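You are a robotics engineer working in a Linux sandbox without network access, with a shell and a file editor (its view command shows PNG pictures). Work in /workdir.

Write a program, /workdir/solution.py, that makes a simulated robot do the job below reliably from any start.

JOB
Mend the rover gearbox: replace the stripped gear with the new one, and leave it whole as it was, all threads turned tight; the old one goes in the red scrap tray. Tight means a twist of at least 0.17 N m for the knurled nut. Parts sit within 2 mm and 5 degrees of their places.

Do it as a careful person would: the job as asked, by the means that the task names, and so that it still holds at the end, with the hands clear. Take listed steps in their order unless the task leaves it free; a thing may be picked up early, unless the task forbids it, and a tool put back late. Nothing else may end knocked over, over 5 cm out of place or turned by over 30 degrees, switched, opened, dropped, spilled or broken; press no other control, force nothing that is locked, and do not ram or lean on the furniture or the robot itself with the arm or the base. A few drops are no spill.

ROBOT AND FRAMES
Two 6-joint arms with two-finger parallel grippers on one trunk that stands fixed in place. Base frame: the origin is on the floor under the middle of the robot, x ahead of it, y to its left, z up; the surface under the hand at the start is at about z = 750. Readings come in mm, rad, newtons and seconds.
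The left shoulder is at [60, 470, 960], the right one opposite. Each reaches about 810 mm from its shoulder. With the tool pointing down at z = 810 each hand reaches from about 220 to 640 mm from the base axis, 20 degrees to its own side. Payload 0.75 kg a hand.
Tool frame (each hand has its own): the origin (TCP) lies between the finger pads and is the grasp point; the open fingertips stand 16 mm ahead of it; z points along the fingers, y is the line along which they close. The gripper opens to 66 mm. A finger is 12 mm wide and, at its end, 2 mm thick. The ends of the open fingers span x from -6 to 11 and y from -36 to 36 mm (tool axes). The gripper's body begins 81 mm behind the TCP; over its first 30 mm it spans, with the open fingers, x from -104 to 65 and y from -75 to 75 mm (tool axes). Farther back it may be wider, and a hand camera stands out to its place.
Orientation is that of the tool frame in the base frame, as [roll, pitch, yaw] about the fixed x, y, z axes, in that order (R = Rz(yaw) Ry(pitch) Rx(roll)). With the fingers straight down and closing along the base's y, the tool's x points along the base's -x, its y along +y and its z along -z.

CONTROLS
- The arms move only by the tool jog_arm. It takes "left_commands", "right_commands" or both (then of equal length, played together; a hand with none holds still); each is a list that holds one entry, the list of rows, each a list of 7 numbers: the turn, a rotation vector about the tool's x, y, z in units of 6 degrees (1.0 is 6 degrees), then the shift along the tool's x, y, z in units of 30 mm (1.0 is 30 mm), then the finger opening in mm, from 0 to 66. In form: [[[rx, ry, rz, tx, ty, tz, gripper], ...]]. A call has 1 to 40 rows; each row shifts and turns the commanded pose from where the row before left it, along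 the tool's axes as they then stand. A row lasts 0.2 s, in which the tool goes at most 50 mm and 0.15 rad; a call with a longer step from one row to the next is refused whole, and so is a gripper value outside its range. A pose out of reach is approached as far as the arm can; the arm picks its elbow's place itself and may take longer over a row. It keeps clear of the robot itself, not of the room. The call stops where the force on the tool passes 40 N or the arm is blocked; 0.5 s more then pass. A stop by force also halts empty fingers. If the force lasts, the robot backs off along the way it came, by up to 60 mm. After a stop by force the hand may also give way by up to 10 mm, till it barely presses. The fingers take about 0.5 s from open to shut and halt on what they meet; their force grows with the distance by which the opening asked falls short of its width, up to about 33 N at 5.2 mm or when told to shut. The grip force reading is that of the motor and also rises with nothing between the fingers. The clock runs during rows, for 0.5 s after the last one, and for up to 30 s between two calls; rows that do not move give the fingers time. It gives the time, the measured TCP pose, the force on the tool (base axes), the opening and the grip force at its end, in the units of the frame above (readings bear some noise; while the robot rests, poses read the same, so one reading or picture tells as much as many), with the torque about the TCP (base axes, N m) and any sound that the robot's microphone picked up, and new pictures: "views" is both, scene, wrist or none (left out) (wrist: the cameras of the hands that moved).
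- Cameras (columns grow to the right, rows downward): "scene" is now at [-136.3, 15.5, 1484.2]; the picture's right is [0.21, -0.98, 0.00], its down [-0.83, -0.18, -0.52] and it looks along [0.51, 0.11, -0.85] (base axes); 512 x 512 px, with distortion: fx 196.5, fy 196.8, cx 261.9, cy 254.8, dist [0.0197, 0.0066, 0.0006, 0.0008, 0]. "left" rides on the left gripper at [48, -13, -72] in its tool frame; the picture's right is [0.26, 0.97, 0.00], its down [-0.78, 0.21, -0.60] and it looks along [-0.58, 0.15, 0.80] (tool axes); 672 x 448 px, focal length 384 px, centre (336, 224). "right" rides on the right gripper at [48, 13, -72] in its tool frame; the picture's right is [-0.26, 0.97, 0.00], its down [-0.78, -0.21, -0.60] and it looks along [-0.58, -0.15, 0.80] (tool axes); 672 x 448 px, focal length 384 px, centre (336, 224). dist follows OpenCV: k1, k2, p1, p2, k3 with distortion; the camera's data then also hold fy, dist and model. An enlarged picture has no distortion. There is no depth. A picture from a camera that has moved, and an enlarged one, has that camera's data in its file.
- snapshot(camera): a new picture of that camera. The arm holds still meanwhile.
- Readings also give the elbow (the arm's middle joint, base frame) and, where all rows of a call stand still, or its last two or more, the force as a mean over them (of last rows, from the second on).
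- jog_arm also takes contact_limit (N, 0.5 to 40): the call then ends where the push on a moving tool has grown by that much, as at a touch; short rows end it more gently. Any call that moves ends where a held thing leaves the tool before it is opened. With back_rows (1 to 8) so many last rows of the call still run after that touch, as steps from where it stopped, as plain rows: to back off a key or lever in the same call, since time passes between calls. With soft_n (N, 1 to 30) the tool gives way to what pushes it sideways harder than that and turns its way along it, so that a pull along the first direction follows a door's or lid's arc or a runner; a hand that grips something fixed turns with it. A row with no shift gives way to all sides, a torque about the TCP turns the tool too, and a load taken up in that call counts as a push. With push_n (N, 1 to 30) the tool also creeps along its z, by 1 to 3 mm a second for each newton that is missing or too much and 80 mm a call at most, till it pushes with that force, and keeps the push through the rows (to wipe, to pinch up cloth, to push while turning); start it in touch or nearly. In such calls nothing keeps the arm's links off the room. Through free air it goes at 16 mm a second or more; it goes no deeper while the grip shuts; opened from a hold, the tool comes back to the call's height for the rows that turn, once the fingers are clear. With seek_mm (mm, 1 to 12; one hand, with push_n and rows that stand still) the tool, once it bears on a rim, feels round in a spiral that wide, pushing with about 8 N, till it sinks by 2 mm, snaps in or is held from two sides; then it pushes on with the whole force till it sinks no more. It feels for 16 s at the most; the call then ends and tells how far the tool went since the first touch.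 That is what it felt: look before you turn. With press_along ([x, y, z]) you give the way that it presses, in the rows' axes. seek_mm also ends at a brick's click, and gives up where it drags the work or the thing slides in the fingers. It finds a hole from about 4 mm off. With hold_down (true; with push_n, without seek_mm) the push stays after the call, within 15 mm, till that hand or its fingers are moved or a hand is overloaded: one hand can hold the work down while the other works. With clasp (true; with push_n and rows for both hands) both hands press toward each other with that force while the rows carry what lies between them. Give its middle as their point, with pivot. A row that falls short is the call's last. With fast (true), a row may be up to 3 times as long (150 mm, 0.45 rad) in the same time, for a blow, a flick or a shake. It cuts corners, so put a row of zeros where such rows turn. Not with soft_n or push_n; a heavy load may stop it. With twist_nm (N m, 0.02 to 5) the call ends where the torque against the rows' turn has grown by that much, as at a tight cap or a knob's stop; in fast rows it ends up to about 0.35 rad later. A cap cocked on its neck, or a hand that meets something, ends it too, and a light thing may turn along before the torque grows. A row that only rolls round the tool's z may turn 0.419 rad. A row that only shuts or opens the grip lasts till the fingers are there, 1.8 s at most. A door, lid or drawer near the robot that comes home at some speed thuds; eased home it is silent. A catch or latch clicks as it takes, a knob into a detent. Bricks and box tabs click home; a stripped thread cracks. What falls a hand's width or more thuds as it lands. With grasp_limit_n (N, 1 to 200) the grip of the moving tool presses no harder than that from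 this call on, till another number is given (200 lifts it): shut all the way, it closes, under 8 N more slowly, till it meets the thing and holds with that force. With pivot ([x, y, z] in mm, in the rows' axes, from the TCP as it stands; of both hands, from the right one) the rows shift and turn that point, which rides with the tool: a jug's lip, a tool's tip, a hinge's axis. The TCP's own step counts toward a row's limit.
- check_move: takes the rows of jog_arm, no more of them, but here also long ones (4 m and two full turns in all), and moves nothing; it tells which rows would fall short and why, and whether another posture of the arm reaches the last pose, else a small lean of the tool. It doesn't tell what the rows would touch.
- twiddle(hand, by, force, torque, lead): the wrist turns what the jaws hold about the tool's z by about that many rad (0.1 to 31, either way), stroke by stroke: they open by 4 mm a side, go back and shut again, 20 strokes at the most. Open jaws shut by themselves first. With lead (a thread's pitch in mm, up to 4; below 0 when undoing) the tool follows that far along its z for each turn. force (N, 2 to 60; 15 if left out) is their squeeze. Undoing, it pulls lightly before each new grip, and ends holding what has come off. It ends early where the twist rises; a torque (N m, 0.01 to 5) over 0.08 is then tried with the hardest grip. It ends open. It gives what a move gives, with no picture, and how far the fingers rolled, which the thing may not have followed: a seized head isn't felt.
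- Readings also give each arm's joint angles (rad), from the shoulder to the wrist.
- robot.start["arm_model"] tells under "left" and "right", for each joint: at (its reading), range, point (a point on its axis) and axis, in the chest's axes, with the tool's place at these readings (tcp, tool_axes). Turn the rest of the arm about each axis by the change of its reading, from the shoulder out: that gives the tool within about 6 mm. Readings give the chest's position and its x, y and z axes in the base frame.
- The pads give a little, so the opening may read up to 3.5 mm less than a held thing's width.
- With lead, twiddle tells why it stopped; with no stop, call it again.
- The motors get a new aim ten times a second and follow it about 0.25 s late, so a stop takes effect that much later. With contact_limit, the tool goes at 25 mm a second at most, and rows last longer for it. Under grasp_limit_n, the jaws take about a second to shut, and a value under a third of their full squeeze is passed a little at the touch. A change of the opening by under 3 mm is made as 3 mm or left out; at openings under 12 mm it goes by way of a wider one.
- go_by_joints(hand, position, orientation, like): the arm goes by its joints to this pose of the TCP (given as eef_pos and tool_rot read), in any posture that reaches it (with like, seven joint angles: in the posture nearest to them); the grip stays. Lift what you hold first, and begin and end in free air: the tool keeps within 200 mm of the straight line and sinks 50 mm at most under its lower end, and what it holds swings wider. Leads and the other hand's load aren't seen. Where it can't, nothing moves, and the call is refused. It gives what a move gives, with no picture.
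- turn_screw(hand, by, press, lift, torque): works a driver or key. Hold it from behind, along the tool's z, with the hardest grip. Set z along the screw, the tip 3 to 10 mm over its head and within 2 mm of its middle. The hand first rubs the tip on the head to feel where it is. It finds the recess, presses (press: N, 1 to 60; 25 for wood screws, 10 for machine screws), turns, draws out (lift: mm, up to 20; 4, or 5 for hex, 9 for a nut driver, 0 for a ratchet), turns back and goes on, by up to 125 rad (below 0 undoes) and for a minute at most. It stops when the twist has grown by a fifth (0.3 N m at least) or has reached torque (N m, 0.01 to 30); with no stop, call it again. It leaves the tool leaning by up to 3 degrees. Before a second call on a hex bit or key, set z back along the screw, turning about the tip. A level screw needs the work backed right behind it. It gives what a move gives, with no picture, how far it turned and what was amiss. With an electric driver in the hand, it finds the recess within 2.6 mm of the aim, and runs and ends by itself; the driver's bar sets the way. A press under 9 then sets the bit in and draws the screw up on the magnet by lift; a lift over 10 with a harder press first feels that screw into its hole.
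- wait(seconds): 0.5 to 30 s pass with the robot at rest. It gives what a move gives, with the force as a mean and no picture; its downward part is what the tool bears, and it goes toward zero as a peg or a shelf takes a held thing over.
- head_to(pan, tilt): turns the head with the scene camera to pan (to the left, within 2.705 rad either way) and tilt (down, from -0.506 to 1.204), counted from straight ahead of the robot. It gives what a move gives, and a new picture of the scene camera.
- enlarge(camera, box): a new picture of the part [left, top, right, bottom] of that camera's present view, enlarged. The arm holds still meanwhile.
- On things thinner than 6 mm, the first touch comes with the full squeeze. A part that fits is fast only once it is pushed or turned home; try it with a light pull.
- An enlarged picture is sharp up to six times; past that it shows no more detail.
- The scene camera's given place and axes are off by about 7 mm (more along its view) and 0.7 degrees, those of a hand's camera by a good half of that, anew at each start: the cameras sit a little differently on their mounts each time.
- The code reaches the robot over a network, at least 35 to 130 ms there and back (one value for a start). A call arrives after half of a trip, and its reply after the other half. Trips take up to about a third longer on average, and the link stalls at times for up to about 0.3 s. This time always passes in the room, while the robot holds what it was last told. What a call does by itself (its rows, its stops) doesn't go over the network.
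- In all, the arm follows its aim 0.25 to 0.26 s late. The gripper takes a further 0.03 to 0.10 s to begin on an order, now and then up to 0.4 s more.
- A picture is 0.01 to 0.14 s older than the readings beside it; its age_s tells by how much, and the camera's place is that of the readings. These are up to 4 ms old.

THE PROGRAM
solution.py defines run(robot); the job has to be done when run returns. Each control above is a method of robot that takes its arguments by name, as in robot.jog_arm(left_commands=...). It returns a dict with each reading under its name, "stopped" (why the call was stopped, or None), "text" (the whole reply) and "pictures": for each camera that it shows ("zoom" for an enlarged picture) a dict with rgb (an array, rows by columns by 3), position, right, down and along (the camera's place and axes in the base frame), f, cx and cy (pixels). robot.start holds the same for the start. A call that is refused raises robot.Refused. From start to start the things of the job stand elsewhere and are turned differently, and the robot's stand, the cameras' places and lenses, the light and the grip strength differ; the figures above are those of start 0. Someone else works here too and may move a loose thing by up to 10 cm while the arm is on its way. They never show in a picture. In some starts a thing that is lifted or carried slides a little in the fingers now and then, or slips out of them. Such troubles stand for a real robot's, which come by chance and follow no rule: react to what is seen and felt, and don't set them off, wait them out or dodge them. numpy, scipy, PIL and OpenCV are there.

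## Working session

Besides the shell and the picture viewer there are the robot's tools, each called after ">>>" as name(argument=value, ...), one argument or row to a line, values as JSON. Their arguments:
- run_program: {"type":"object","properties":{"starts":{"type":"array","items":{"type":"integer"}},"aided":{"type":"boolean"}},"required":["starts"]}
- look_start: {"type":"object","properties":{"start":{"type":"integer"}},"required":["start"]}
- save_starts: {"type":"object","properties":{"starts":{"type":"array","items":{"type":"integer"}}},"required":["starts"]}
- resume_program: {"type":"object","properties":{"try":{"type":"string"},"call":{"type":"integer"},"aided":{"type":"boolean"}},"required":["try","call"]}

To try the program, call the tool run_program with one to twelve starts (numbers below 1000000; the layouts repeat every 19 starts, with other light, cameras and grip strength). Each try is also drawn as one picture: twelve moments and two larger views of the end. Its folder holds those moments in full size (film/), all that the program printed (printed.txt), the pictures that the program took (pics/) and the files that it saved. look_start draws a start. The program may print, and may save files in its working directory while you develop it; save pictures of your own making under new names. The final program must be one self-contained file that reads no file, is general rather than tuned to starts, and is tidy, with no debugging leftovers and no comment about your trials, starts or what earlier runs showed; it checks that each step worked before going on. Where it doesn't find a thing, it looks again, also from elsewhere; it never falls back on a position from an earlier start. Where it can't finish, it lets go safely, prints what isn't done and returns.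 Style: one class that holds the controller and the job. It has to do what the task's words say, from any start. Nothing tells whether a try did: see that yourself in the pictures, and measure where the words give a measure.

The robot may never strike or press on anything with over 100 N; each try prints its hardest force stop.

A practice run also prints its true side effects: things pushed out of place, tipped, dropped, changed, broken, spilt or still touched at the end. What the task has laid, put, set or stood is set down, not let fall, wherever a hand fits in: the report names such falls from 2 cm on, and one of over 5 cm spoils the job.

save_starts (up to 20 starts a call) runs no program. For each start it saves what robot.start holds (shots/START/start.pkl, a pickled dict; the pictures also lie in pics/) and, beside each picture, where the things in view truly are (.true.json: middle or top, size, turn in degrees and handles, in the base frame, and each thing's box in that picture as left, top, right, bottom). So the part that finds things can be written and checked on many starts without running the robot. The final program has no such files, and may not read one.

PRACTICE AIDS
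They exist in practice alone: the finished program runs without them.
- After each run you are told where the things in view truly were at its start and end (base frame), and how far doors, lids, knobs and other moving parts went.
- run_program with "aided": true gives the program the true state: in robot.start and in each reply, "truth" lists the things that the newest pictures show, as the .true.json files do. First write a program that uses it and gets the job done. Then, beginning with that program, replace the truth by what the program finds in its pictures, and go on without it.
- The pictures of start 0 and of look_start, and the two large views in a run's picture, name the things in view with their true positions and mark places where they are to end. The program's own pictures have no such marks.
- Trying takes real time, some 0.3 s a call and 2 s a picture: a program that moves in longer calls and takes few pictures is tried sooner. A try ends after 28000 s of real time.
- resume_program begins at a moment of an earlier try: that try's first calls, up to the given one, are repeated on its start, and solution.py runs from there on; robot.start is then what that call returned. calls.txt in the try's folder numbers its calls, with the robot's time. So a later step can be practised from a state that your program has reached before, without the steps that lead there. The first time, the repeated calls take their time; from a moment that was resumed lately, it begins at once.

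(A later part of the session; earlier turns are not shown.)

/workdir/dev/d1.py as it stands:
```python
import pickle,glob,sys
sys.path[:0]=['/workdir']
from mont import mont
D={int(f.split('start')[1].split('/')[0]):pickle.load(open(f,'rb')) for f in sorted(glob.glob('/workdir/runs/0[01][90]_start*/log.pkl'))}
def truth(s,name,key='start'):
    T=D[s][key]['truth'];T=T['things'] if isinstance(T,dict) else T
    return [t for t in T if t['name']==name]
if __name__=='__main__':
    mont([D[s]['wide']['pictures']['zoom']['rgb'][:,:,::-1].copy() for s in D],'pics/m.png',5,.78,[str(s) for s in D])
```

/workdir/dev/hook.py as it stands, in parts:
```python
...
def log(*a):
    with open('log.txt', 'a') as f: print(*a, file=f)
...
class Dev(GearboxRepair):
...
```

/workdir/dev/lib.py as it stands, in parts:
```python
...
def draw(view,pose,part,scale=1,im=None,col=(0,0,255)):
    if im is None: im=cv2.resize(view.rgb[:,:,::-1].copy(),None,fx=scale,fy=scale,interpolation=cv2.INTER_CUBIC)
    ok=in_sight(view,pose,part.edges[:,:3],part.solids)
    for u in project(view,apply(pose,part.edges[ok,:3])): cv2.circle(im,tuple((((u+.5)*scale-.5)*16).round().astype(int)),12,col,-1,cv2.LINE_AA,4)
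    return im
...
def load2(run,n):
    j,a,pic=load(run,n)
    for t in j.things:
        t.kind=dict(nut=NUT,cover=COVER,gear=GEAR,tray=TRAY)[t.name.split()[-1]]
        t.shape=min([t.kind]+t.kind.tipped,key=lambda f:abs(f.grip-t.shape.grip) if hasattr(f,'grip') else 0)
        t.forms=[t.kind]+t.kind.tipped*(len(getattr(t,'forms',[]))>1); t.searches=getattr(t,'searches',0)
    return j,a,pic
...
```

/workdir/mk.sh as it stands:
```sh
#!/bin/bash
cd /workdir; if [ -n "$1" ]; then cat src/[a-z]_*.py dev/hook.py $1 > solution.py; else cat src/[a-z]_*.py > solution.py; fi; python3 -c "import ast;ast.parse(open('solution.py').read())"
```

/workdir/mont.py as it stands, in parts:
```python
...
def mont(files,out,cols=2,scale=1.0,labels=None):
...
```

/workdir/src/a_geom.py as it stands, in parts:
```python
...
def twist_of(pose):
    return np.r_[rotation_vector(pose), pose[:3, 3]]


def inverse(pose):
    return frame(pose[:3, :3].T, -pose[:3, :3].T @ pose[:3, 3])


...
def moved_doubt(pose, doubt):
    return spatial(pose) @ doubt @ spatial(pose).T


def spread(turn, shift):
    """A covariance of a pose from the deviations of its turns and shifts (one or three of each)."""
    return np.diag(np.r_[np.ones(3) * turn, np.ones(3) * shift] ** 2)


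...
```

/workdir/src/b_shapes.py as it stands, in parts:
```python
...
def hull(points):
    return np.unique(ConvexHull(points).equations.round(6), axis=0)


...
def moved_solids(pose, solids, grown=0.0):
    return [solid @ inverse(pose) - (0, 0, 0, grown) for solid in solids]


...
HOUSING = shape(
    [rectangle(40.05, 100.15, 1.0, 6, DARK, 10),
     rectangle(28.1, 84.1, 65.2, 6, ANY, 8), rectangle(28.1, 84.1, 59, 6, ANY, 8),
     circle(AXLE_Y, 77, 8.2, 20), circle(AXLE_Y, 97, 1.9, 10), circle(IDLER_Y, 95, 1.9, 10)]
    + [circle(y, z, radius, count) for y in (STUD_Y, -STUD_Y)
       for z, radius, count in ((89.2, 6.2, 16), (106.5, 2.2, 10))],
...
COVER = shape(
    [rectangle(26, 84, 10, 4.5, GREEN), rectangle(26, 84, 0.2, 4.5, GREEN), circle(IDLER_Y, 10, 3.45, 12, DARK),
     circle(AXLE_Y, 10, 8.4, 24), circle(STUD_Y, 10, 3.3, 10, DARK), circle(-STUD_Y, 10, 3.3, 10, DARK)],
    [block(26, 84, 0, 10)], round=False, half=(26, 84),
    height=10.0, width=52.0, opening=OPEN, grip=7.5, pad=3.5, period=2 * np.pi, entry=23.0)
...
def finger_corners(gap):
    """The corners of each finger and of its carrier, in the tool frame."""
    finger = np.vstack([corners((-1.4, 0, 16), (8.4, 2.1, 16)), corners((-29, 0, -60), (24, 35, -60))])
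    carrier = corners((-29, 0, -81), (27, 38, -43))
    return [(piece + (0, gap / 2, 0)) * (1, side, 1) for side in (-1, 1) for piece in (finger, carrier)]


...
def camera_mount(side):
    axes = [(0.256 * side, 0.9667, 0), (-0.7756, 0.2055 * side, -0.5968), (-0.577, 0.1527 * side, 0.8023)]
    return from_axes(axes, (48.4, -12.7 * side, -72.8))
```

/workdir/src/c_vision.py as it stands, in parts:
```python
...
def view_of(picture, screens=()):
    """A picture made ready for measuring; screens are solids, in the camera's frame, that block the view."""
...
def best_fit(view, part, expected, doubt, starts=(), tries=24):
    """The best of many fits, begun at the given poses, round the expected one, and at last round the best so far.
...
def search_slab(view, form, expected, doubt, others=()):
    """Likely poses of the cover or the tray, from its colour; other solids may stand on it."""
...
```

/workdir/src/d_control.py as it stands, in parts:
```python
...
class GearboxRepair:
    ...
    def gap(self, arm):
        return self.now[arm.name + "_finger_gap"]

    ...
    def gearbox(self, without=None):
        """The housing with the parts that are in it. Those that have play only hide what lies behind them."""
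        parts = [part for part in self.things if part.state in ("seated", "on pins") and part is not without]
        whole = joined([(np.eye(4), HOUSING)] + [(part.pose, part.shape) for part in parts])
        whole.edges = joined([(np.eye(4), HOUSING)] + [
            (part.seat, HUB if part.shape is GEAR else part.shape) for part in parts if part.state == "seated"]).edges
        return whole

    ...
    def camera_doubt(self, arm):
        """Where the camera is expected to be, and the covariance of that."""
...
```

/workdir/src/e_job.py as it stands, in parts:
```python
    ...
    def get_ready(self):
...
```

>>> run_program(
  starts=[115,116,117,118,119,120,121,122,123,124,125,126],
)

```text
start 115: the program ran to its end; ended at 964 s after 468 calls; force stops 0; side effects: none; picture: runs/035_start115/film.png
truly, at the start (base frame, mm): double gear middle [370.0, 60.0, 827.0], turned -90.0 degrees; new gear middle [222.0, -113.0, 767.0], turned -33.0 degrees; gearbox cover middle [370.0, 45.0, 844.0], turned -90.0 degrees; knurled nut middle [370.0, 117.0, 856.0], turned -90.0 degrees; knurled nut middle [370.0, -27.0, 856.0], turned -90.0 degrees; stripped gear middle [372.0, 25.0, 844.0], turned -90.0 degrees; red scrap tray top [354.0, -150.0, 754.0], turned -86.0 degrees; scrap tray middle [354.0, -150.0, 765.0], turned -86.0 degrees; red jumper lead middle [411.0, 247.0, 752.0]; leaflet middle [603.0, 142.0, 883.0], turned -89.0 degrees; black jumper lead middle [355.0, 490.0, 752.0]
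truly, at the end (base frame, mm): double gear middle [370.0, 60.0, 827.0], turned -87.0 degrees; new gear middle [370.0, 25.0, 844.0], turned -19.0 degrees; gearbox cover middle [371.0, 44.0, 844.0], turned -90.0 degrees; knurled nut middle [370.0, 117.0, 856.0], turned 60.0 degrees; knurled nut middle [370.0, -27.0, 856.0], turned 57.0 degrees; stripped gear middle [357.0, -150.0, 771.0], turned -109.0 degrees; red scrap tray top [354.0, -150.0, 754.0], turned -86.0 degrees; black jumper lead middle [355.0, 490.0, 752.0]; red jumper lead middle [411.0, 247.0, 752.0]; scrap tray middle [354.0, -150.0, 765.0], turned -86.0 degrees
Trying again: the new gear is not where it was.
The gearbox is mended, and the old gear is in the scrap tray.

start 116: the program ran to its end; ended at 1088 s after 529 calls; force stops 0; side effects: none; picture: runs/035_start116/film.png
truly, at the start (base frame, mm): double gear middle [470.0, 60.0, 827.0], turned -90.0 degrees; new gear middle [385.0, 124.0, 767.0], turned -119.0 degrees; gearbox cover middle [470.0, 45.0, 844.0], turned -90.0 degrees; knurled nut middle [470.0, 117.0, 856.0], turned -90.0 degrees; knurled nut middle [470.0, -27.0, 856.0], turned -90.0 degrees; stripped gear middle [472.0, 25.0, 844.0], turned -90.0 degrees; red scrap tray top [410.0, -140.0, 754.0], turned -122.0 degrees; scrap tray middle [410.0, -140.0, 765.0], turned -122.0 degrees; red jumper lead middle [511.0, 246.0, 752.0]
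truly, at the end (base frame, mm): double gear middle [470.0, 60.0, 827.0], turned -90.0 degrees; new gear middle [470.0, 25.0, 844.0], turned -134.0 degrees; gearbox cover middle [471.0, 44.0, 844.0], turned -90.0 degrees; knurled nut middle [470.0, 117.0, 856.0], turned 66.0 degrees; knurled nut middle [470.0, -27.0, 856.0], turned 70.0 degrees; stripped gear middle [412.0, -137.0, 771.0], turned -100.0 degrees; red scrap tray top [410.0, -140.0, 754.0], turned -122.0 degrees; black jumper lead middle [455.0, 490.0, 752.0]; red jumper lead middle [511.0, 246.0, 752.0]; scrap tray middle [410.0, -140.0, 765.0], turned -122.0 degrees
The gearbox is mended, and the old gear is in the scrap tray.

start 117: the program ran to its end; ended at 941 s after 486 calls; force stops 0; side effects: none; picture: runs/035_start117/film.png
truly, at the start (base frame, mm): double gear middle [420.0, 110.0, 827.0], turned -90.0 degrees; new gear middle [329.0, 107.0, 767.0], turned -88.0 degrees; gearbox cover middle [420.0, 95.0, 844.0], turned -90.0 degrees; knurled nut middle [420.0, 167.0, 856.0], turned -90.0 degrees; knurled nut middle [420.0, 23.0, 856.0], turned -90.0 degrees; stripped gear middle [422.0, 75.0, 844.0], turned -90.0 degrees; red scrap tray top [458.0, -130.0, 754.0], turned -173.0 degrees; red jumper lead middle [461.0, 296.0, 752.0]; scrap tray middle [458.0, -130.0, 765.0], turned -173.0 degrees; black jumper lead middle [405.0, 540.0, 752.0]; leaflet middle [665.0, 102.0, 883.0], turned -93.0 degrees
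truly, at the end (base frame, mm): double gear middle [420.0, 110.0, 827.0], turned -90.0 degrees; new gear middle [420.0, 75.0, 844.0], turned -120.0 degrees; gearbox cover middle [421.0, 94.0, 844.0], turned -90.0 degrees; knurled nut middle [420.0, 167.0, 856.0], turned 67.0 degrees; knurled nut middle [420.0, 23.0, 856.0], turned 90.0 degrees; stripped gear middle [459.0, -131.0, 771.0], turned -136.0 degrees; red scrap tray top [458.0, -130.0, 754.0], turned -173.0 degrees; black jumper lead middle [405.0, 540.0, 752.0]; red jumper lead middle [461.0, 296.0, 752.0]; scrap tray middle [458.0, -130.0, 765.0], turned -173.0 degrees
Trying again: the right nut is not where it was.
The gearbox is mended, and the old gear is in the scrap tray.

start 118: the program ran to its end; ended at 998 s after 491 calls; force stops 0; side effects: none; picture: runs/035_start118/film.png
truly, at the start (base frame, mm): double gear middle [370.0, 60.0, 827.0], turned -90.0 degrees; new gear middle [281.0, 15.0, 767.0], turned -133.0 degrees; gearbox cover middle [370.0, 45.0, 844.0], turned -90.0 degrees; knurled nut middle [370.0, 117.0, 856.0], turned -90.0 degrees; knurled nut middle [370.0, -27.0, 856.0], turned -90.0 degrees; stripped gear middle [372.0, 25.0, 844.0], turned -90.0 degrees; red scrap tray top [339.0, -131.0, 754.0], turned -117.0 degrees; scrap tray middle [339.0, -131.0, 765.0], turned -117.0 degrees; red jumper lead middle [411.0, 246.0, 752.0]; leaflet middle [595.0, 129.0, 883.0], turned -88.0 degrees
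truly, at the end (base frame, mm): double gear middle [370.0, 60.0, 827.0], turned -92.0 degrees; new gear middle [370.0, 25.0, 844.0], turned -165.0 degrees; gearbox cover middle [371.0, 44.0, 844.0], turned -90.0 degrees; knurled nut middle [370.0, 117.0, 856.0], turned -14.0 degrees; knurled nut middle [370.0, -27.0, 856.0], turned 62.0 degrees; stripped gear middle [340.0, -132.0, 771.0], turned -95.0 degrees; red scrap tray top [339.0, -131.0, 754.0], turned -117.0 degrees; black jumper lead middle [355.0, 490.0, 752.0]; red jumper lead middle [411.0, 246.0, 752.0]; scrap tray middle [339.0, -131.0, 765.0], turned -117.0 degrees
The gearbox is mended, and the old gear is in the scrap tray.

start 119: the program ran to its end; ended at 1004 s after 456 calls; force stops 0; side effects: none; picture: runs/035_start119/film.png
truly, at the start (base frame, mm): double gear middle [370.0, 60.0, 827.0], turned -90.0 degrees; new gear middle [296.0, 89.0, 767.0], turned 129.0 degrees; gearbox cover middle [370.0, 45.0, 844.0], turned -90.0 degrees; knurled nut middle [370.0, 117.0, 856.0], turned -90.0 degrees; knurled nut middle [370.0, -27.0, 856.0], turned -90.0 degrees; stripped gear middle [372.0, 25.0, 844.0], turned -90.0 degrees; red scrap tray top [266.0, -95.0, 754.0], turned -103.0 degrees; scrap tray middle [266.0, -95.0, 765.0], turned -103.0 degrees; leaflet middle [622.0, 12.0, 883.0], turned -92.0 degrees; red jumper lead middle [411.0, 247.0, 752.0]; black jumper lead middle [355.0, 490.0, 752.0]
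truly, at the end (base frame, mm): double gear middle [370.0, 60.0, 827.0], turned -88.0 degrees; new gear middle [370.0, 25.0, 844.0], turned 75.0 degrees; gearbox cover middle [370.0, 45.0, 844.0], turned -90.0 degrees; knurled nut middle [370.0, 117.0, 856.0], turned 64.0 degrees; knurled nut middle [370.0, -27.0, 856.0], turned 132.0 degrees; stripped gear middle [268.0, -91.0, 771.0], turned -51.0 degrees; red scrap tray top [266.0, -95.0, 754.0], turned -103.0 degrees; black jumper lead middle [355.0, 490.0, 752.0]; red jumper lead middle [411.0, 247.0, 752.0]; scrap tray middle [266.0, -95.0, 765.0], turned -103.0 degrees
Trying again: the right nut slipped from the fingers.
The gearbox is mended, and the old gear is in the scrap tray.

start 120: the program ran to its end; ended at 1009 s after 494 calls; force stops 0; side effects: none; picture: runs/035_start120/film.png
truly, at the start (base frame, mm): double gear middle [420.0, 110.0, 827.0], turned -90.0 degrees; new gear middle [486.0, 166.0, 767.0], turned -156.0 degrees; gearbox cover middle [420.0, 95.0, 844.0], turned -90.0 degrees; knurled nut middle [420.0, 167.0, 856.0], turned -90.0 degrees; knurled nut middle [420.0, 23.0, 856.0], turned -90.0 degrees; stripped gear middle [422.0, 75.0, 844.0], turned -90.0 degrees; red scrap tray top [392.0, -80.0, 754.0], turned -27.0 degrees; scrap tray middle [392.0, -80.0, 765.0], turned -27.0 degrees; red jumper lead middle [461.0, 297.0, 752.0]
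truly, at the end (base frame, mm): double gear middle [420.0, 110.0, 827.0], turned -90.0 degrees; new gear middle [420.0, 75.0, 844.0], turned -28.0 degrees; gearbox cover middle [420.0, 94.0, 844.0], turned -90.0 degrees; knurled nut middle [420.0, 167.0, 856.0], turned 70.0 degrees; knurled nut middle [420.0, 23.0, 856.0], turned 58.0 degrees; stripped gear middle [395.0, -79.0, 771.0], turned -48.0 degrees; red scrap tray top [392.0, -80.0, 754.0], turned -27.0 degrees; black jumper lead middle [405.0, 540.0, 752.0]; red jumper lead middle [461.0, 297.0, 752.0]; scrap tray middle [392.0, -80.0, 765.0], turned -27.0 degrees
Trying again: the right nut is not where it was.
The gearbox is mended, and the old gear is in the scrap tray.

start 121: the program ran to its end; ended at 80 s after 39 calls; force stops 0; side effects: none; picture: runs/035_start121/film.png
truly, at the start (base frame, mm): double gear middle [470.0, 110.0, 827.0], turned -90.0 degrees; new gear middle [346.0, 155.0, 767.0], turned -98.0 degrees; gearbox cover middle [470.0, 95.0, 844.0], turned -90.0 degrees; knurled nut middle [470.0, 167.0, 856.0], turned -90.0 degrees; knurled nut middle [470.0, 23.0, 856.0], turned -90.0 degrees; stripped gear middle [472.0, 75.0, 844.0], turned -90.0 degrees; red scrap tray top [395.0, -70.0, 754.0], turned 12.0 degrees; scrap tray middle [395.0, -70.0, 765.0], turned 12.0 degrees; red jumper lead middle [511.0, 296.0, 752.0]; leaflet middle [701.0, 57.0, 883.0], turned -95.0 degrees
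truly, at the end (base frame, mm): double gear middle [470.0, 110.0, 827.0], turned -90.0 degrees; new gear middle [346.0, 155.0, 767.0], turned -98.0 degrees; gearbox cover middle [470.0, 95.0, 844.0], turned -90.0 degrees; knurled nut middle [470.0, 167.0, 856.0], turned -90.0 degrees; knurled nut middle [470.0, 23.0, 856.0], turned -90.0 degrees; stripped gear middle [472.0, 75.0, 844.0], turned -90.0 degrees; red scrap tray top [395.0, -70.0, 754.0], turned 12.0 degrees; black jumper lead middle [455.0, 540.0, 752.0]; red jumper lead middle [511.0, 296.0, 752.0]; scrap tray middle [395.0, -70.0, 765.0], turned 12.0 degrees
Stopped, because neither hand reaches the left nut. Not done: taking off the left nut, taking off the right nut, taking off the cover, putting the old gear in the tray, fitting the new gear, fitting the cover, screwing on the left nut, screwing on the right nut, going over the left nut again, going over the right nut again, going over the left nut again, checking the tray.

start 122: the program ran to its end; ended at 939 s after 471 calls; force stops 0; side effects: none; picture: runs/035_start122/film.png
truly, at the start (base frame, mm): double gear middle [370.0, 60.0, 827.0], turned -90.0 degrees; new gear middle [261.0, 12.0, 767.0], turned 133.0 degrees; gearbox cover middle [370.0, 45.0, 844.0], turned -90.0 degrees; knurled nut middle [370.0, 117.0, 856.0], turned -90.0 degrees; knurled nut middle [370.0, -27.0, 856.0], turned -90.0 degrees; stripped gear middle [372.0, 25.0, 844.0], turned -90.0 degrees; red scrap tray top [405.0, -158.0, 754.0], turned -120.0 degrees; scrap tray middle [405.0, -158.0, 765.0], turned -120.0 degrees; red jumper lead middle [411.0, 246.0, 752.0]; leaflet middle [613.0, 43.0, 883.0], turned -89.0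 degrees
truly, at the end (base frame, mm): double gear middle [370.0, 60.0, 827.0], turned -90.0 degrees; new gear middle [370.0, 25.0, 844.0], turned 165.0 degrees; gearbox cover middle [371.0, 45.0, 844.0], turned -90.0 degrees; knurled nut middle [370.0, 117.0, 856.0], turned 62.0 degrees; knurled nut middle [370.0, -27.0, 856.0], turned 55.0 degrees; stripped gear middle [408.0, -157.0, 771.0], turned -53.0 degrees; red scrap tray top [405.0, -158.0, 754.0], turned -120.0 degrees; black jumper lead middle [355.0, 490.0, 752.0]; red jumper lead middle [411.0, 246.0, 752.0]; scrap tray middle [405.0, -158.0, 765.0], turned -120.0 degrees
The gearbox is mended, and the old gear is in the scrap tray.

start 123: the program ran to its end; ended at 889 s after 445 calls; force stops 0; side effects: none; picture: runs/035_start123/film.png
truly, at the start (base frame, mm): double gear middle [470.0, 210.0, 827.0], turned -90.0 degrees; new gear middle [357.0, 139.0, 767.0], turned -179.0 degrees; gearbox cover middle [470.0, 195.0, 844.0], turned -90.0 degrees; knurled nut middle [470.0, 267.0, 856.0], turned -90.0 degrees; knurled nut middle [470.0, 123.0, 856.0], turned -90.0 degrees; stripped gear middle [472.0, 175.0, 844.0], turned -90.0 degrees; red scrap tray top [470.0, -7.0, 754.0], turned -108.0 degrees; scrap tray middle [470.0, -7.0, 765.0], turned -108.0 degrees; red jumper lead middle [511.0, 396.0, 752.0]; leaflet middle [682.0, 259.0, 883.0], turned -84.0 degrees
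truly, at the end (base frame, mm): double gear middle [470.0, 210.0, 827.0], turned -90.0 degrees; new gear middle [470.0, 176.0, 844.0], turned -135.0 degrees; gearbox cover middle [471.0, 195.0, 844.0], turned -90.0 degrees; knurled nut middle [470.0, 267.0, 856.0], turned 57.0 degrees; knurled nut middle [470.0, 123.0, 856.0], turned 64.0 degrees; stripped gear middle [474.0, -8.0, 771.0], turned -131.0 degrees; red scrap tray top [470.0, -7.0, 754.0], turned -108.0 degrees; red jumper lead middle [511.0, 396.0, 752.0]; black jumper lead middle [455.0, 640.0, 752.0]
The gearbox is mended, and the old gear is in the scrap tray.

start 124: the program ran to its end; ended at 1048 s after 488 calls; force stops 0; side effects: none; picture: runs/035_start124/film.png
truly, at the start (base frame, mm): double gear middle [470.0, 60.0, 827.0], turned -90.0 degrees; new gear middle [324.0, 51.0, 767.0], turned -65.0 degrees; gearbox cover middle [470.0, 45.0, 844.0], turned -90.0 degrees; knurled nut middle [470.0, 117.0, 856.0], turned -90.0 degrees; knurled nut middle [470.0, -27.0, 856.0], turned -90.0 degrees; stripped gear middle [472.0, 25.0, 844.0], turned -90.0 degrees; red scrap tray top [364.0, -172.0, 754.0], turned 45.0 degrees; scrap tray middle [364.0, -172.0, 765.0], turned 45.0 degrees; red jumper lead middle [511.0, 247.0, 752.0]; leaflet middle [711.0, 76.0, 883.0], turned -94.0 degrees
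truly, at the end (base frame, mm): double gear middle [470.0, 60.0, 827.0], turned -89.0 degrees; new gear middle [470.0, 26.0, 844.0], turned -62.0 degrees; gearbox cover middle [470.0, 44.0, 844.0], turned -90.0 degrees; knurled nut middle [470.0, 117.0, 856.0], turned 65.0 degrees; knurled nut middle [470.0, -27.0, 856.0], turned 75.0 degrees; stripped gear middle [368.0, -172.0, 771.0], turned -99.0 degrees; red scrap tray top [364.0, -172.0, 754.0], turned 45.0 degrees; black jumper lead middle [455.0, 490.0, 752.0]; scrap tray middle [364.0, -172.0, 765.0], turned 45.0 degrees; red jumper lead middle [511.0, 247.0, 752.0]
Trying again: the old gear is not where it was.
Trying again: the old gear is not where it was.
Trying again: the old gear is not where it was.
Trying again: the old gear is not where it was.
The gearbox is mended, and the old gear is in the scrap tray.

start 125: the program ran to its end; ended at 964 s after 482 calls; force stops 0; side effects: none; picture: runs/035_start125/film.png
truly, at the start (base frame, mm): double gear middle [420.0, 110.0, 827.0], turned -90.0 degrees; new gear middle [329.0, 54.0, 767.0], turned -94.0 degrees; gearbox cover middle [420.0, 95.0, 844.0], turned -90.0 degrees; knurled nut middle [420.0, 167.0, 856.0], turned -90.0 degrees; knurled nut middle [420.0, 23.0, 856.0], turned -90.0 degrees; stripped gear middle [422.0, 75.0, 844.0], turned -90.0 degrees; red scrap tray top [457.0, -97.0, 754.0], turned -90.0 degrees; scrap tray middle [457.0, -97.0, 765.0], turned -90.0 degrees; red jumper lead middle [461.0, 296.0, 752.0]
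truly, at the end (base frame, mm): double gear middle [420.0, 110.0, 827.0], turned -88.0 degrees; new gear middle [420.0, 75.0, 844.0], turned -135.0 degrees; gearbox cover middle [420.0, 94.0, 844.0], turned -90.0 degrees; knurled nut middle [420.0, 167.0, 856.0], turned 61.0 degrees; knurled nut middle [420.0, 23.0, 856.0], turned 116.0 degrees; stripped gear middle [459.0, -97.0, 771.0], turned -127.0 degrees; red scrap tray top [457.0, -97.0, 754.0], turned -90.0 degrees; black jumper lead middle [405.0, 540.0, 752.0]; red jumper lead middle [461.0, 296.0, 752.0]; scrap tray middle [457.0, -97.0, 765.0], turned -90.0 degrees
Trying again: the right nut is not where it was.
The gearbox is mended, and the old gear is in the scrap tray.

start 126: the program ran to its end; ended at 1059 s after 520 calls; force stops 0; side effects: none; picture: runs/035_start126/film.png
truly, at the start (base frame, mm): double gear middle [420.0, 60.0, 827.0], turned -90.0 degrees; new gear middle [378.0, 190.0, 767.0], turned -101.0 degrees; gearbox cover middle [420.0, 45.0, 844.0], turned -90.0 degrees; knurled nut middle [420.0, 117.0, 856.0], turned -90.0 degrees; knurled nut middle [420.0, -27.0, 856.0], turned -90.0 degrees; stripped gear middle [422.0, 25.0, 844.0], turned -90.0 degrees; red scrap tray top [405.0, -168.0, 754.0], turned -58.0 degrees; scrap tray middle [405.0, -168.0, 765.0], turned -58.0 degrees; leaflet middle [637.0, -17.0, 883.0], turned -85.0 degrees; red jumper lead middle [461.0, 246.0, 752.0]
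truly, at the end (base frame, mm): double gear middle [420.0, 60.0, 827.0], turned -90.0 degrees; new gear middle [420.0, 25.0, 844.0], turned -120.0 degrees; gearbox cover middle [421.0, 44.0, 844.0], turned -90.0 degrees; knurled nut middle [420.0, 117.0, 856.0], turned 68.0 degrees; knurled nut middle [420.0, -27.0, 856.0], turned -153.0 degrees; stripped gear middle [407.0, -167.0, 771.0], turned -96.0 degrees; red scrap tray top [405.0, -168.0, 754.0], turned -58.0 degrees; black jumper lead middle [405.0, 490.0, 752.0]; red jumper lead middle [461.0, 246.0, 752.0]; scrap tray middle [405.0, -168.0, 765.0], turned -58.0 degrees
The gearbox is mended, and the old gear is in the scrap tray.
```

```bash
cd /workdir; cut -c1-150 runs/035_start121/calls.txt; ls runs/035_start121/pics | grep png | tr '\n' ' '; cat mont.py dev/t29.py; cat dev/fake.py | head -60
```

```text
1 3.0 s jog_arm
2 5.4 s jog_arm
3 6.6 s head_to
4 6.7 s enlarge
5 6.8 s enlarge
6 12.8 s jog_arm
7 12.9 s snapshot
8 16.6 s jog_arm
9 16.6 s snapshot
10 22.3 s jog_arm
11 25.5 s jog_arm
12 25.5 s snapshot
13 29.6 s jog_arm
14 29.7 s snapshot
15 33.1 s jog_arm
16 33.1 s snapshot
17 36.8 s jog_arm
18 36.8 s snapshot
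19 40.4 s jog_arm
20 40.4 s snapshot
21 43.8 s jog_arm
22 43.9 s snapshot
23 47.5 s jog_arm
24 47.5 s snapshot
25 51.0 s jog_arm
26 51.0 s snapshot
27 55.1 s jog_arm
28 55.1 s snapshot
29 58.4 s jog_arm
30 58.5 s snapshot
31 62.3 s jog_arm
32 62.4 s enlarge
33 63.9 s enlarge
34 70.0 s jog_arm
35 70.0 s snapshot
36 73.5 s jog_arm
37 73.6 s snapshot
38 80.1 s jog_arm
39 80.2 s enlarge
000_left.png 000_right.png 000_scene.png 004_scene.png 005_zoom.png 006_zoom.png 009_right.png 011_right.png 015_left.png 018_left.png 020_left.png 023_left.png 025_left.png 028_left.png 030_left.png 033_left.png 035_left.png 038_left.png 040_zoom.png 041_zoom.png 045_right.png 047_right.png 050_zoom.png import sys,cv2,numpy as np,os
def mont(files,out,cols=2,scale=1.0,labels=None):
    ims=[cv2.imread(f) if isinstance(f,str) else f for f in files]
    ims=[cv2.resize(i,None,fx=scale,fy=scale,interpolation=cv2.INTER_AREA if scale<1 else cv2.INTER_CUBIC) for i in ims]
    H=max(i.shape[0] for i in ims);W=max(i.shape[1] for i in ims)
    rows=(len(ims)+cols-1)//cols
    g=np.zeros((rows*H,cols*W,3),np.uint8)
    for k,i in enumerate(ims):
        i=i.copy()
        lab=labels[k] if labels else ('/'.join(files[k].split('/')[-3:]).replace('/pics','')[:-4] if isinstance(files[k],str) else str(k))
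        cv2.putText(i,lab,(3,14),0,.45,(0,0,0),3);cv2.putText(i,lab,(3,14),0,.45,(0,255,255),1)
        g[k//cols*H:k//cols*H+i.shape[0],k%cols*W:k%cols*W+i.shape[1]]=i
    cv2.imwrite(out,g)
if __name__=='__main__':
    mont(sys.argv[3:],'/workdir/pics/m.png',int(sys.argv[1]),float(sys.argv[2]))
from lib import *
ims=[];lab=[]
for n in map(int,sys.argv[2:]):
    j,a,pic=load2(sys.argv[1],n); ims.append(pic['rgb'][:,:,::-1].copy()); lab.append(str(n))
mont(ims,'/workdir/pics/m.png',2,1,lab)
# dry check of planning on saved head pictures
from lib import *
from d1 import *
for s in D:
    j=GearboxRepair(SimpleNamespace(start=D[s]['start']))
    c=truth(s,'gearbox cover','near')[0]['centre'];j.base=inverse(upright(c[0],c[1],750))
    for a in j.arms:a.base=j.base;a.sights=[0,0]
    v=view_of(D[s]['wide']['pictures']['zoom']);v.camera=j.base@v.camera;v.from_head=True
    t0=time.time();o=[j.note(j.tray,j.search(v,j.tray)),j.note(j.new_gear,j.search(v,j.new_gear)),j.new_gear.pose[:2,3].round()]
    if not o[1]: j.new_gear.pose=upright(66,71);j.new_gear.state='loose'
    try:
        ca,ch=j.plan(j.cover,[j.cover.pose]);cs=j.free_spot(v,ca,j.cover,ch);o+=[ca.name[0],round(np.degrees(tilt_of(ch))),cs[:2,3].round()]
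        for nut in j.nuts:
            a=j.nut_arm(nut);nut.pose=j.free_spot(v,a,nut,holding(NUT,0),[(cs,COVER)]);nut.state='loose';o+=[a.name[0],round(np.degrees(tilt_of(j.over_stud(a,nut.seat,STROKE))),1),round(j.roll_of(a,j.reaching(a,j.over_stud(a,nut.seat,-STROKE))),2),nut.pose[:2,3].round()]
        j.cover.pose=j.free_spot(v,ca,j.cover,ch);j.cover.state='loose';o+=[j.cover.pose[:2,3].round()]
        for p,g in ((j.old_gear,shifted(j.tray.pose,UP*4)),(j.new_gear,j.new_gear.seat)):
            a,h=j.plan(p,[p.pose,g]);o+=[a and (a.name[0],round(np.degrees(tilt_of(h))),round(np.degrees(yaw_of(j.stance(a,p,p.pose,h)))))]
    except RuntimeError as e:o.append(e)
    print(s%19,*o,round(time.time()-t0,1))
```

View /workdir/runs/035_start121/film.png

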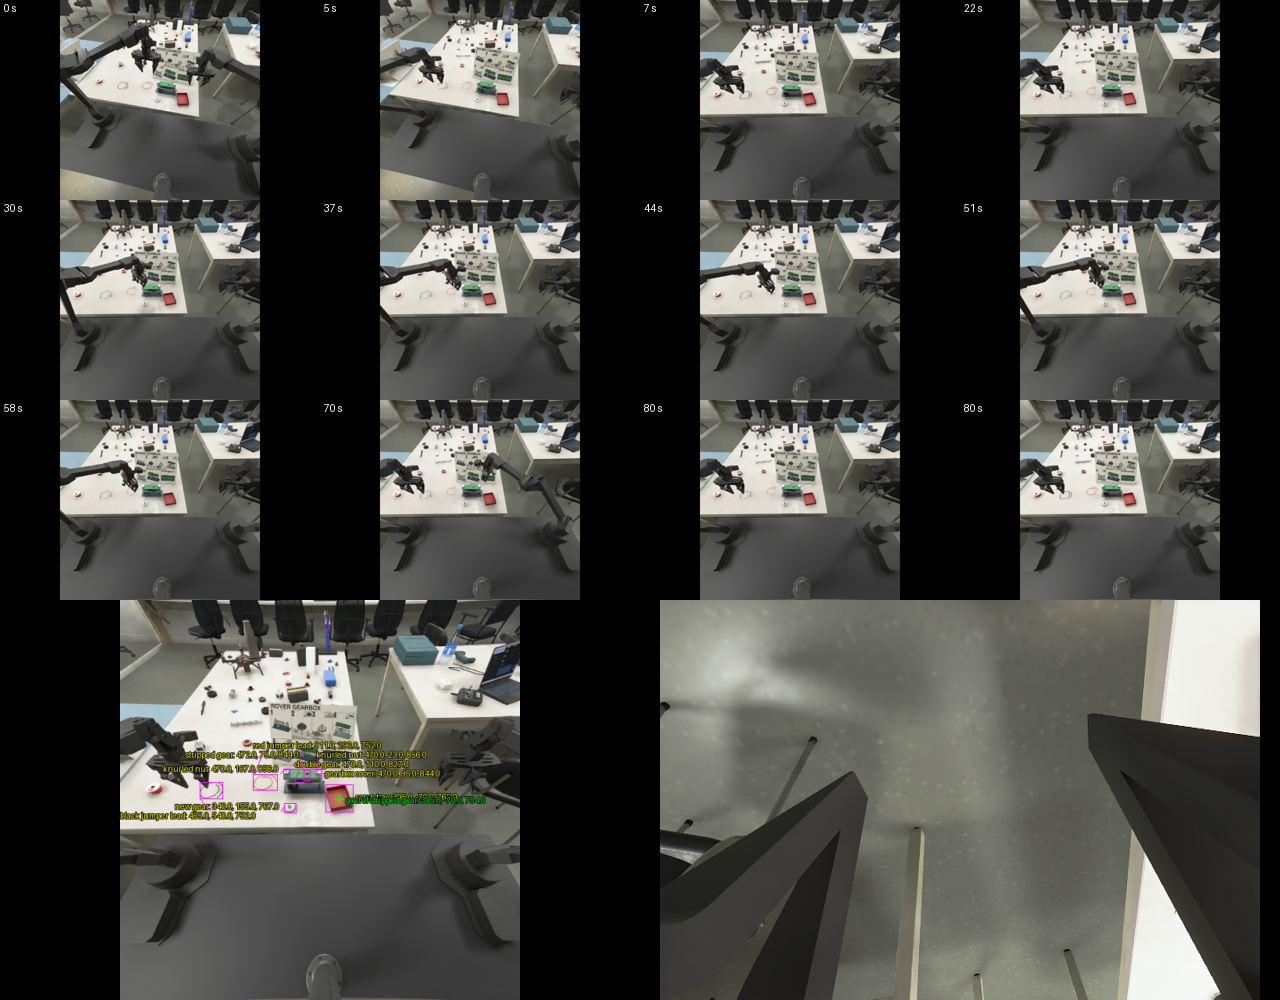

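```bash
cd /workdir; P=runs/035_start121/pics; python3 mont.py 3 0.7 $P/000_left.png $P/015_left.png $P/018_left.png $P/020_left.png $P/023_left.png $P/025_left.png $P/028_left.png $P/030_left.png $P/009_right.png
```

```text
(no output)
```

View /workdir/pics/m.png

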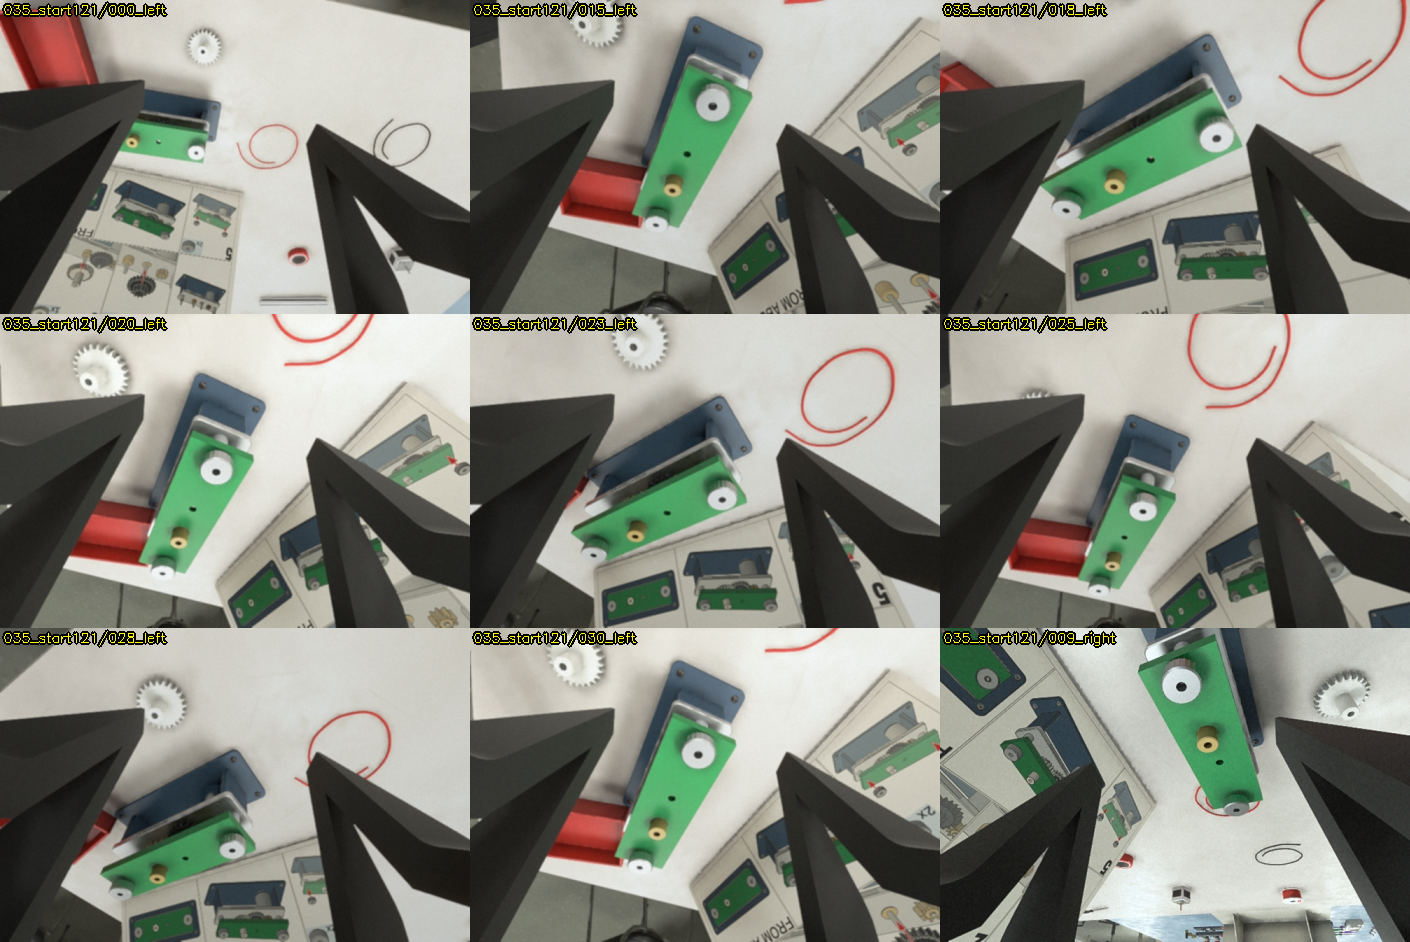

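```bash
cd /workdir; cat > dev/e11.py <<'EOF'
def run(robot):
    j = Dev(robot)
    try: j.get_ready(); print([len(a.sights) for a in j.arms])
    except Exception: log(traceback.format_exc()); print(traceback.format_exc()[-200:])
EOF
./mk.sh dev/e11.py
```

```text
(no output)
```

>>> run_program(
  starts=[121],
  aided=true,
)

```text
start 121: the program ran to its end; ended at 83 s after 37 calls; force stops 0; side effects: none; picture: runs/036_start121/film.png
truly, at the start (base frame, mm): double gear middle [470.0, 110.0, 827.0], turned -90.0 degrees; new gear middle [346.0, 155.0, 767.0], turned -98.0 degrees; gearbox cover middle [470.0, 95.0, 844.0], turned -90.0 degrees; knurled nut middle [470.0, 167.0, 856.0], turned -90.0 degrees; knurled nut middle [470.0, 23.0, 856.0], turned -90.0 degrees; stripped gear middle [472.0, 75.0, 844.0], turned -90.0 degrees; red scrap tray top [395.0, -70.0, 754.0], turned 12.0 degrees; scrap tray middle [395.0, -70.0, 765.0], turned 12.0 degrees; red jumper lead middle [511.0, 296.0, 752.0]; leaflet middle [701.0, 57.0, 883.0], turned -95.0 degrees
truly, at the end (base frame, mm): double gear middle [470.0, 110.0, 827.0], turned -90.0 degrees; new gear middle [346.0, 155.0, 767.0], turned -98.0 degrees; gearbox cover middle [470.0, 95.0, 844.0], turned -90.0 degrees; knurled nut middle [470.0, 167.0, 856.0], turned -90.0 degrees; knurled nut middle [470.0, 23.0, 856.0], turned -90.0 degrees; stripped gear middle [472.0, 75.0, 844.0], turned -90.0 degrees; red scrap tray top [395.0, -70.0, 754.0], turned 12.0 degrees; scrap tray middle [395.0, -70.0, 765.0], turned 12.0 degrees; black jumper lead middle [455.0, 540.0, 752.0]; red jumper lead middle [511.0, 296.0, 752.0]; leaflet middle [701.0, 57.0, 883.0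], turned -95.0 degrees
[1, 4]
```

```bash
cd /workdir; grep -E "sight|bearings" runs/036_start121/log.txt; cat > dev/t34.py <<'EOF'
from lib import *
run=sys.argv[1]; ims=[]
for n in map(int,sys.argv[2:]):
    j,a,pic=load2(run,n)
    fingers=[hull(p) for p in finger_corners(j.gap(a))]
    view=view_of(pic,moved_solids(inverse(a.mount),fingers,1.0))
    camera,doubt=j.camera_doubt(a); gb=j.gearbox()
    seat=j.cover.seat
    standing=moved_solids(inverse(seat),j.gearbox(j.cover).solids[len(HOUSING.solids):])
    starts=[s@inverse(seat) for s in search_slab(view,COVER,inverse(camera)@seat,moved_doubt(inverse(seat),doubt),standing)]
    f=best_fit(view,gb,inverse(camera),doubt*2,starts,40)
    g=best_fit(view,gb,f.pose,spread(.1,40),starts,0)
    g=best_fit(view,gb,g.pose,spread(.01,3),[g.pose],30)
    print(n,a.name,len(a.sights),round(f.share,2),round(g.share,2),'mount',twist_of(inverse(camera_mount(a.side))@a.mount).round(3),'f',view.f,view.centre, twist_of(inverse(g.pose)@inverse(camera)).round(3))
    ims+=[draw(view,f.pose,gb),draw(view,g.pose,gb)]
mont(ims,'/workdir/pics/m.png',2,1)
EOF
export OMP_NUM_THREADS=1 OPENBLAS_NUM_THREADS=1; cd dev; python3 t34.py 036_start121 12 14 16
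```

```text
## 5 get_bearings ['right']
7  sight r OK 217 0.44 [1.25, 1.21, 2.82] [-1.0, 2.6, 3.7] maha 1.3
9  sight r OK 229 0.45 [-0.13, 0.03, -0.1] [0.3, -0.4, -0.2] maha 0.2
## 9 get_bearings ['left']
12  sight l OK 223 0.43 [-1.6, 3.32, -3.28] [-1.5, 8.7, 5.7] maha 4.2
14  sight l -- 178 0.36 [-0.29, 0.1, -0.01] [-0.3, -0.7, 0.4] maha 0.8
16  sight l -- 185 0.35 [-0.0, 0.11, -0.04] [-0.5, -0.2, -0.9] maha 0.3
18  sight l -- 167 0.32 [-0.33, 0.04, -0.03] [-0.4, -0.8, 0.8] maha 0.6
20  sight l -- 156 0.3 [0.18, 0.19, -0.22] [-0.8, 0.1, -0.2] maha 0.6
22  sight l -- 164 0.31 [-0.3, -0.0, 0.02] [-0.3, -0.9, 0.3] maha 0.3
24  sight l -- 193 0.37 [-0.11, -0.12, -0.12] [0.2, -0.9, 0.8] maha 0.6
26  sight l -- 168 0.33 [-0.31, 0.03, 0.06] [-0.4, -0.5, 0.3] maha 0.6
28  sight l -- 169 0.32 [-0.08, -0.01, -0.08] [-0.4, -0.8, 0.9] maha 0.3
30  sight l -- 175 0.33 [-0.13, 0.19, 0.03] [0.2, -0.5, 0.4] maha 0.4
35  sight r OK 169 0.52 [-0.06, -0.01, -0.13] [-0.7, -0.3, -0.1] maha 0.9
37  sight r OK 116 0.48 [-0.06, -0.02, -0.04] [-0.7, -0.7, 0.6] maha 0.3
12 left 0 0.43 0.43 mount [ 0.001  0.003 -0.005  1.841  0.519 -3.887] f 383.6 [335.5 223.5] [ -0.028   0.058  -0.057 -18.705   2.918   8.193]
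14 left 1 0.36 0.36 mount [ 0.001  0.002 -0.005  1.958  0.526 -3.906] f 383.6 [335.5 223.5] [-0.006  0.002 -0.    -0.709 -1.766  0.694]
16 left 1 0.35 0.35 mount [ 0.001  0.002 -0.005  1.958  0.526 -3.906] f 383.6 [335.5 223.5] [-0.     0.002 -0.001 -0.993 -0.256 -0.964]
```

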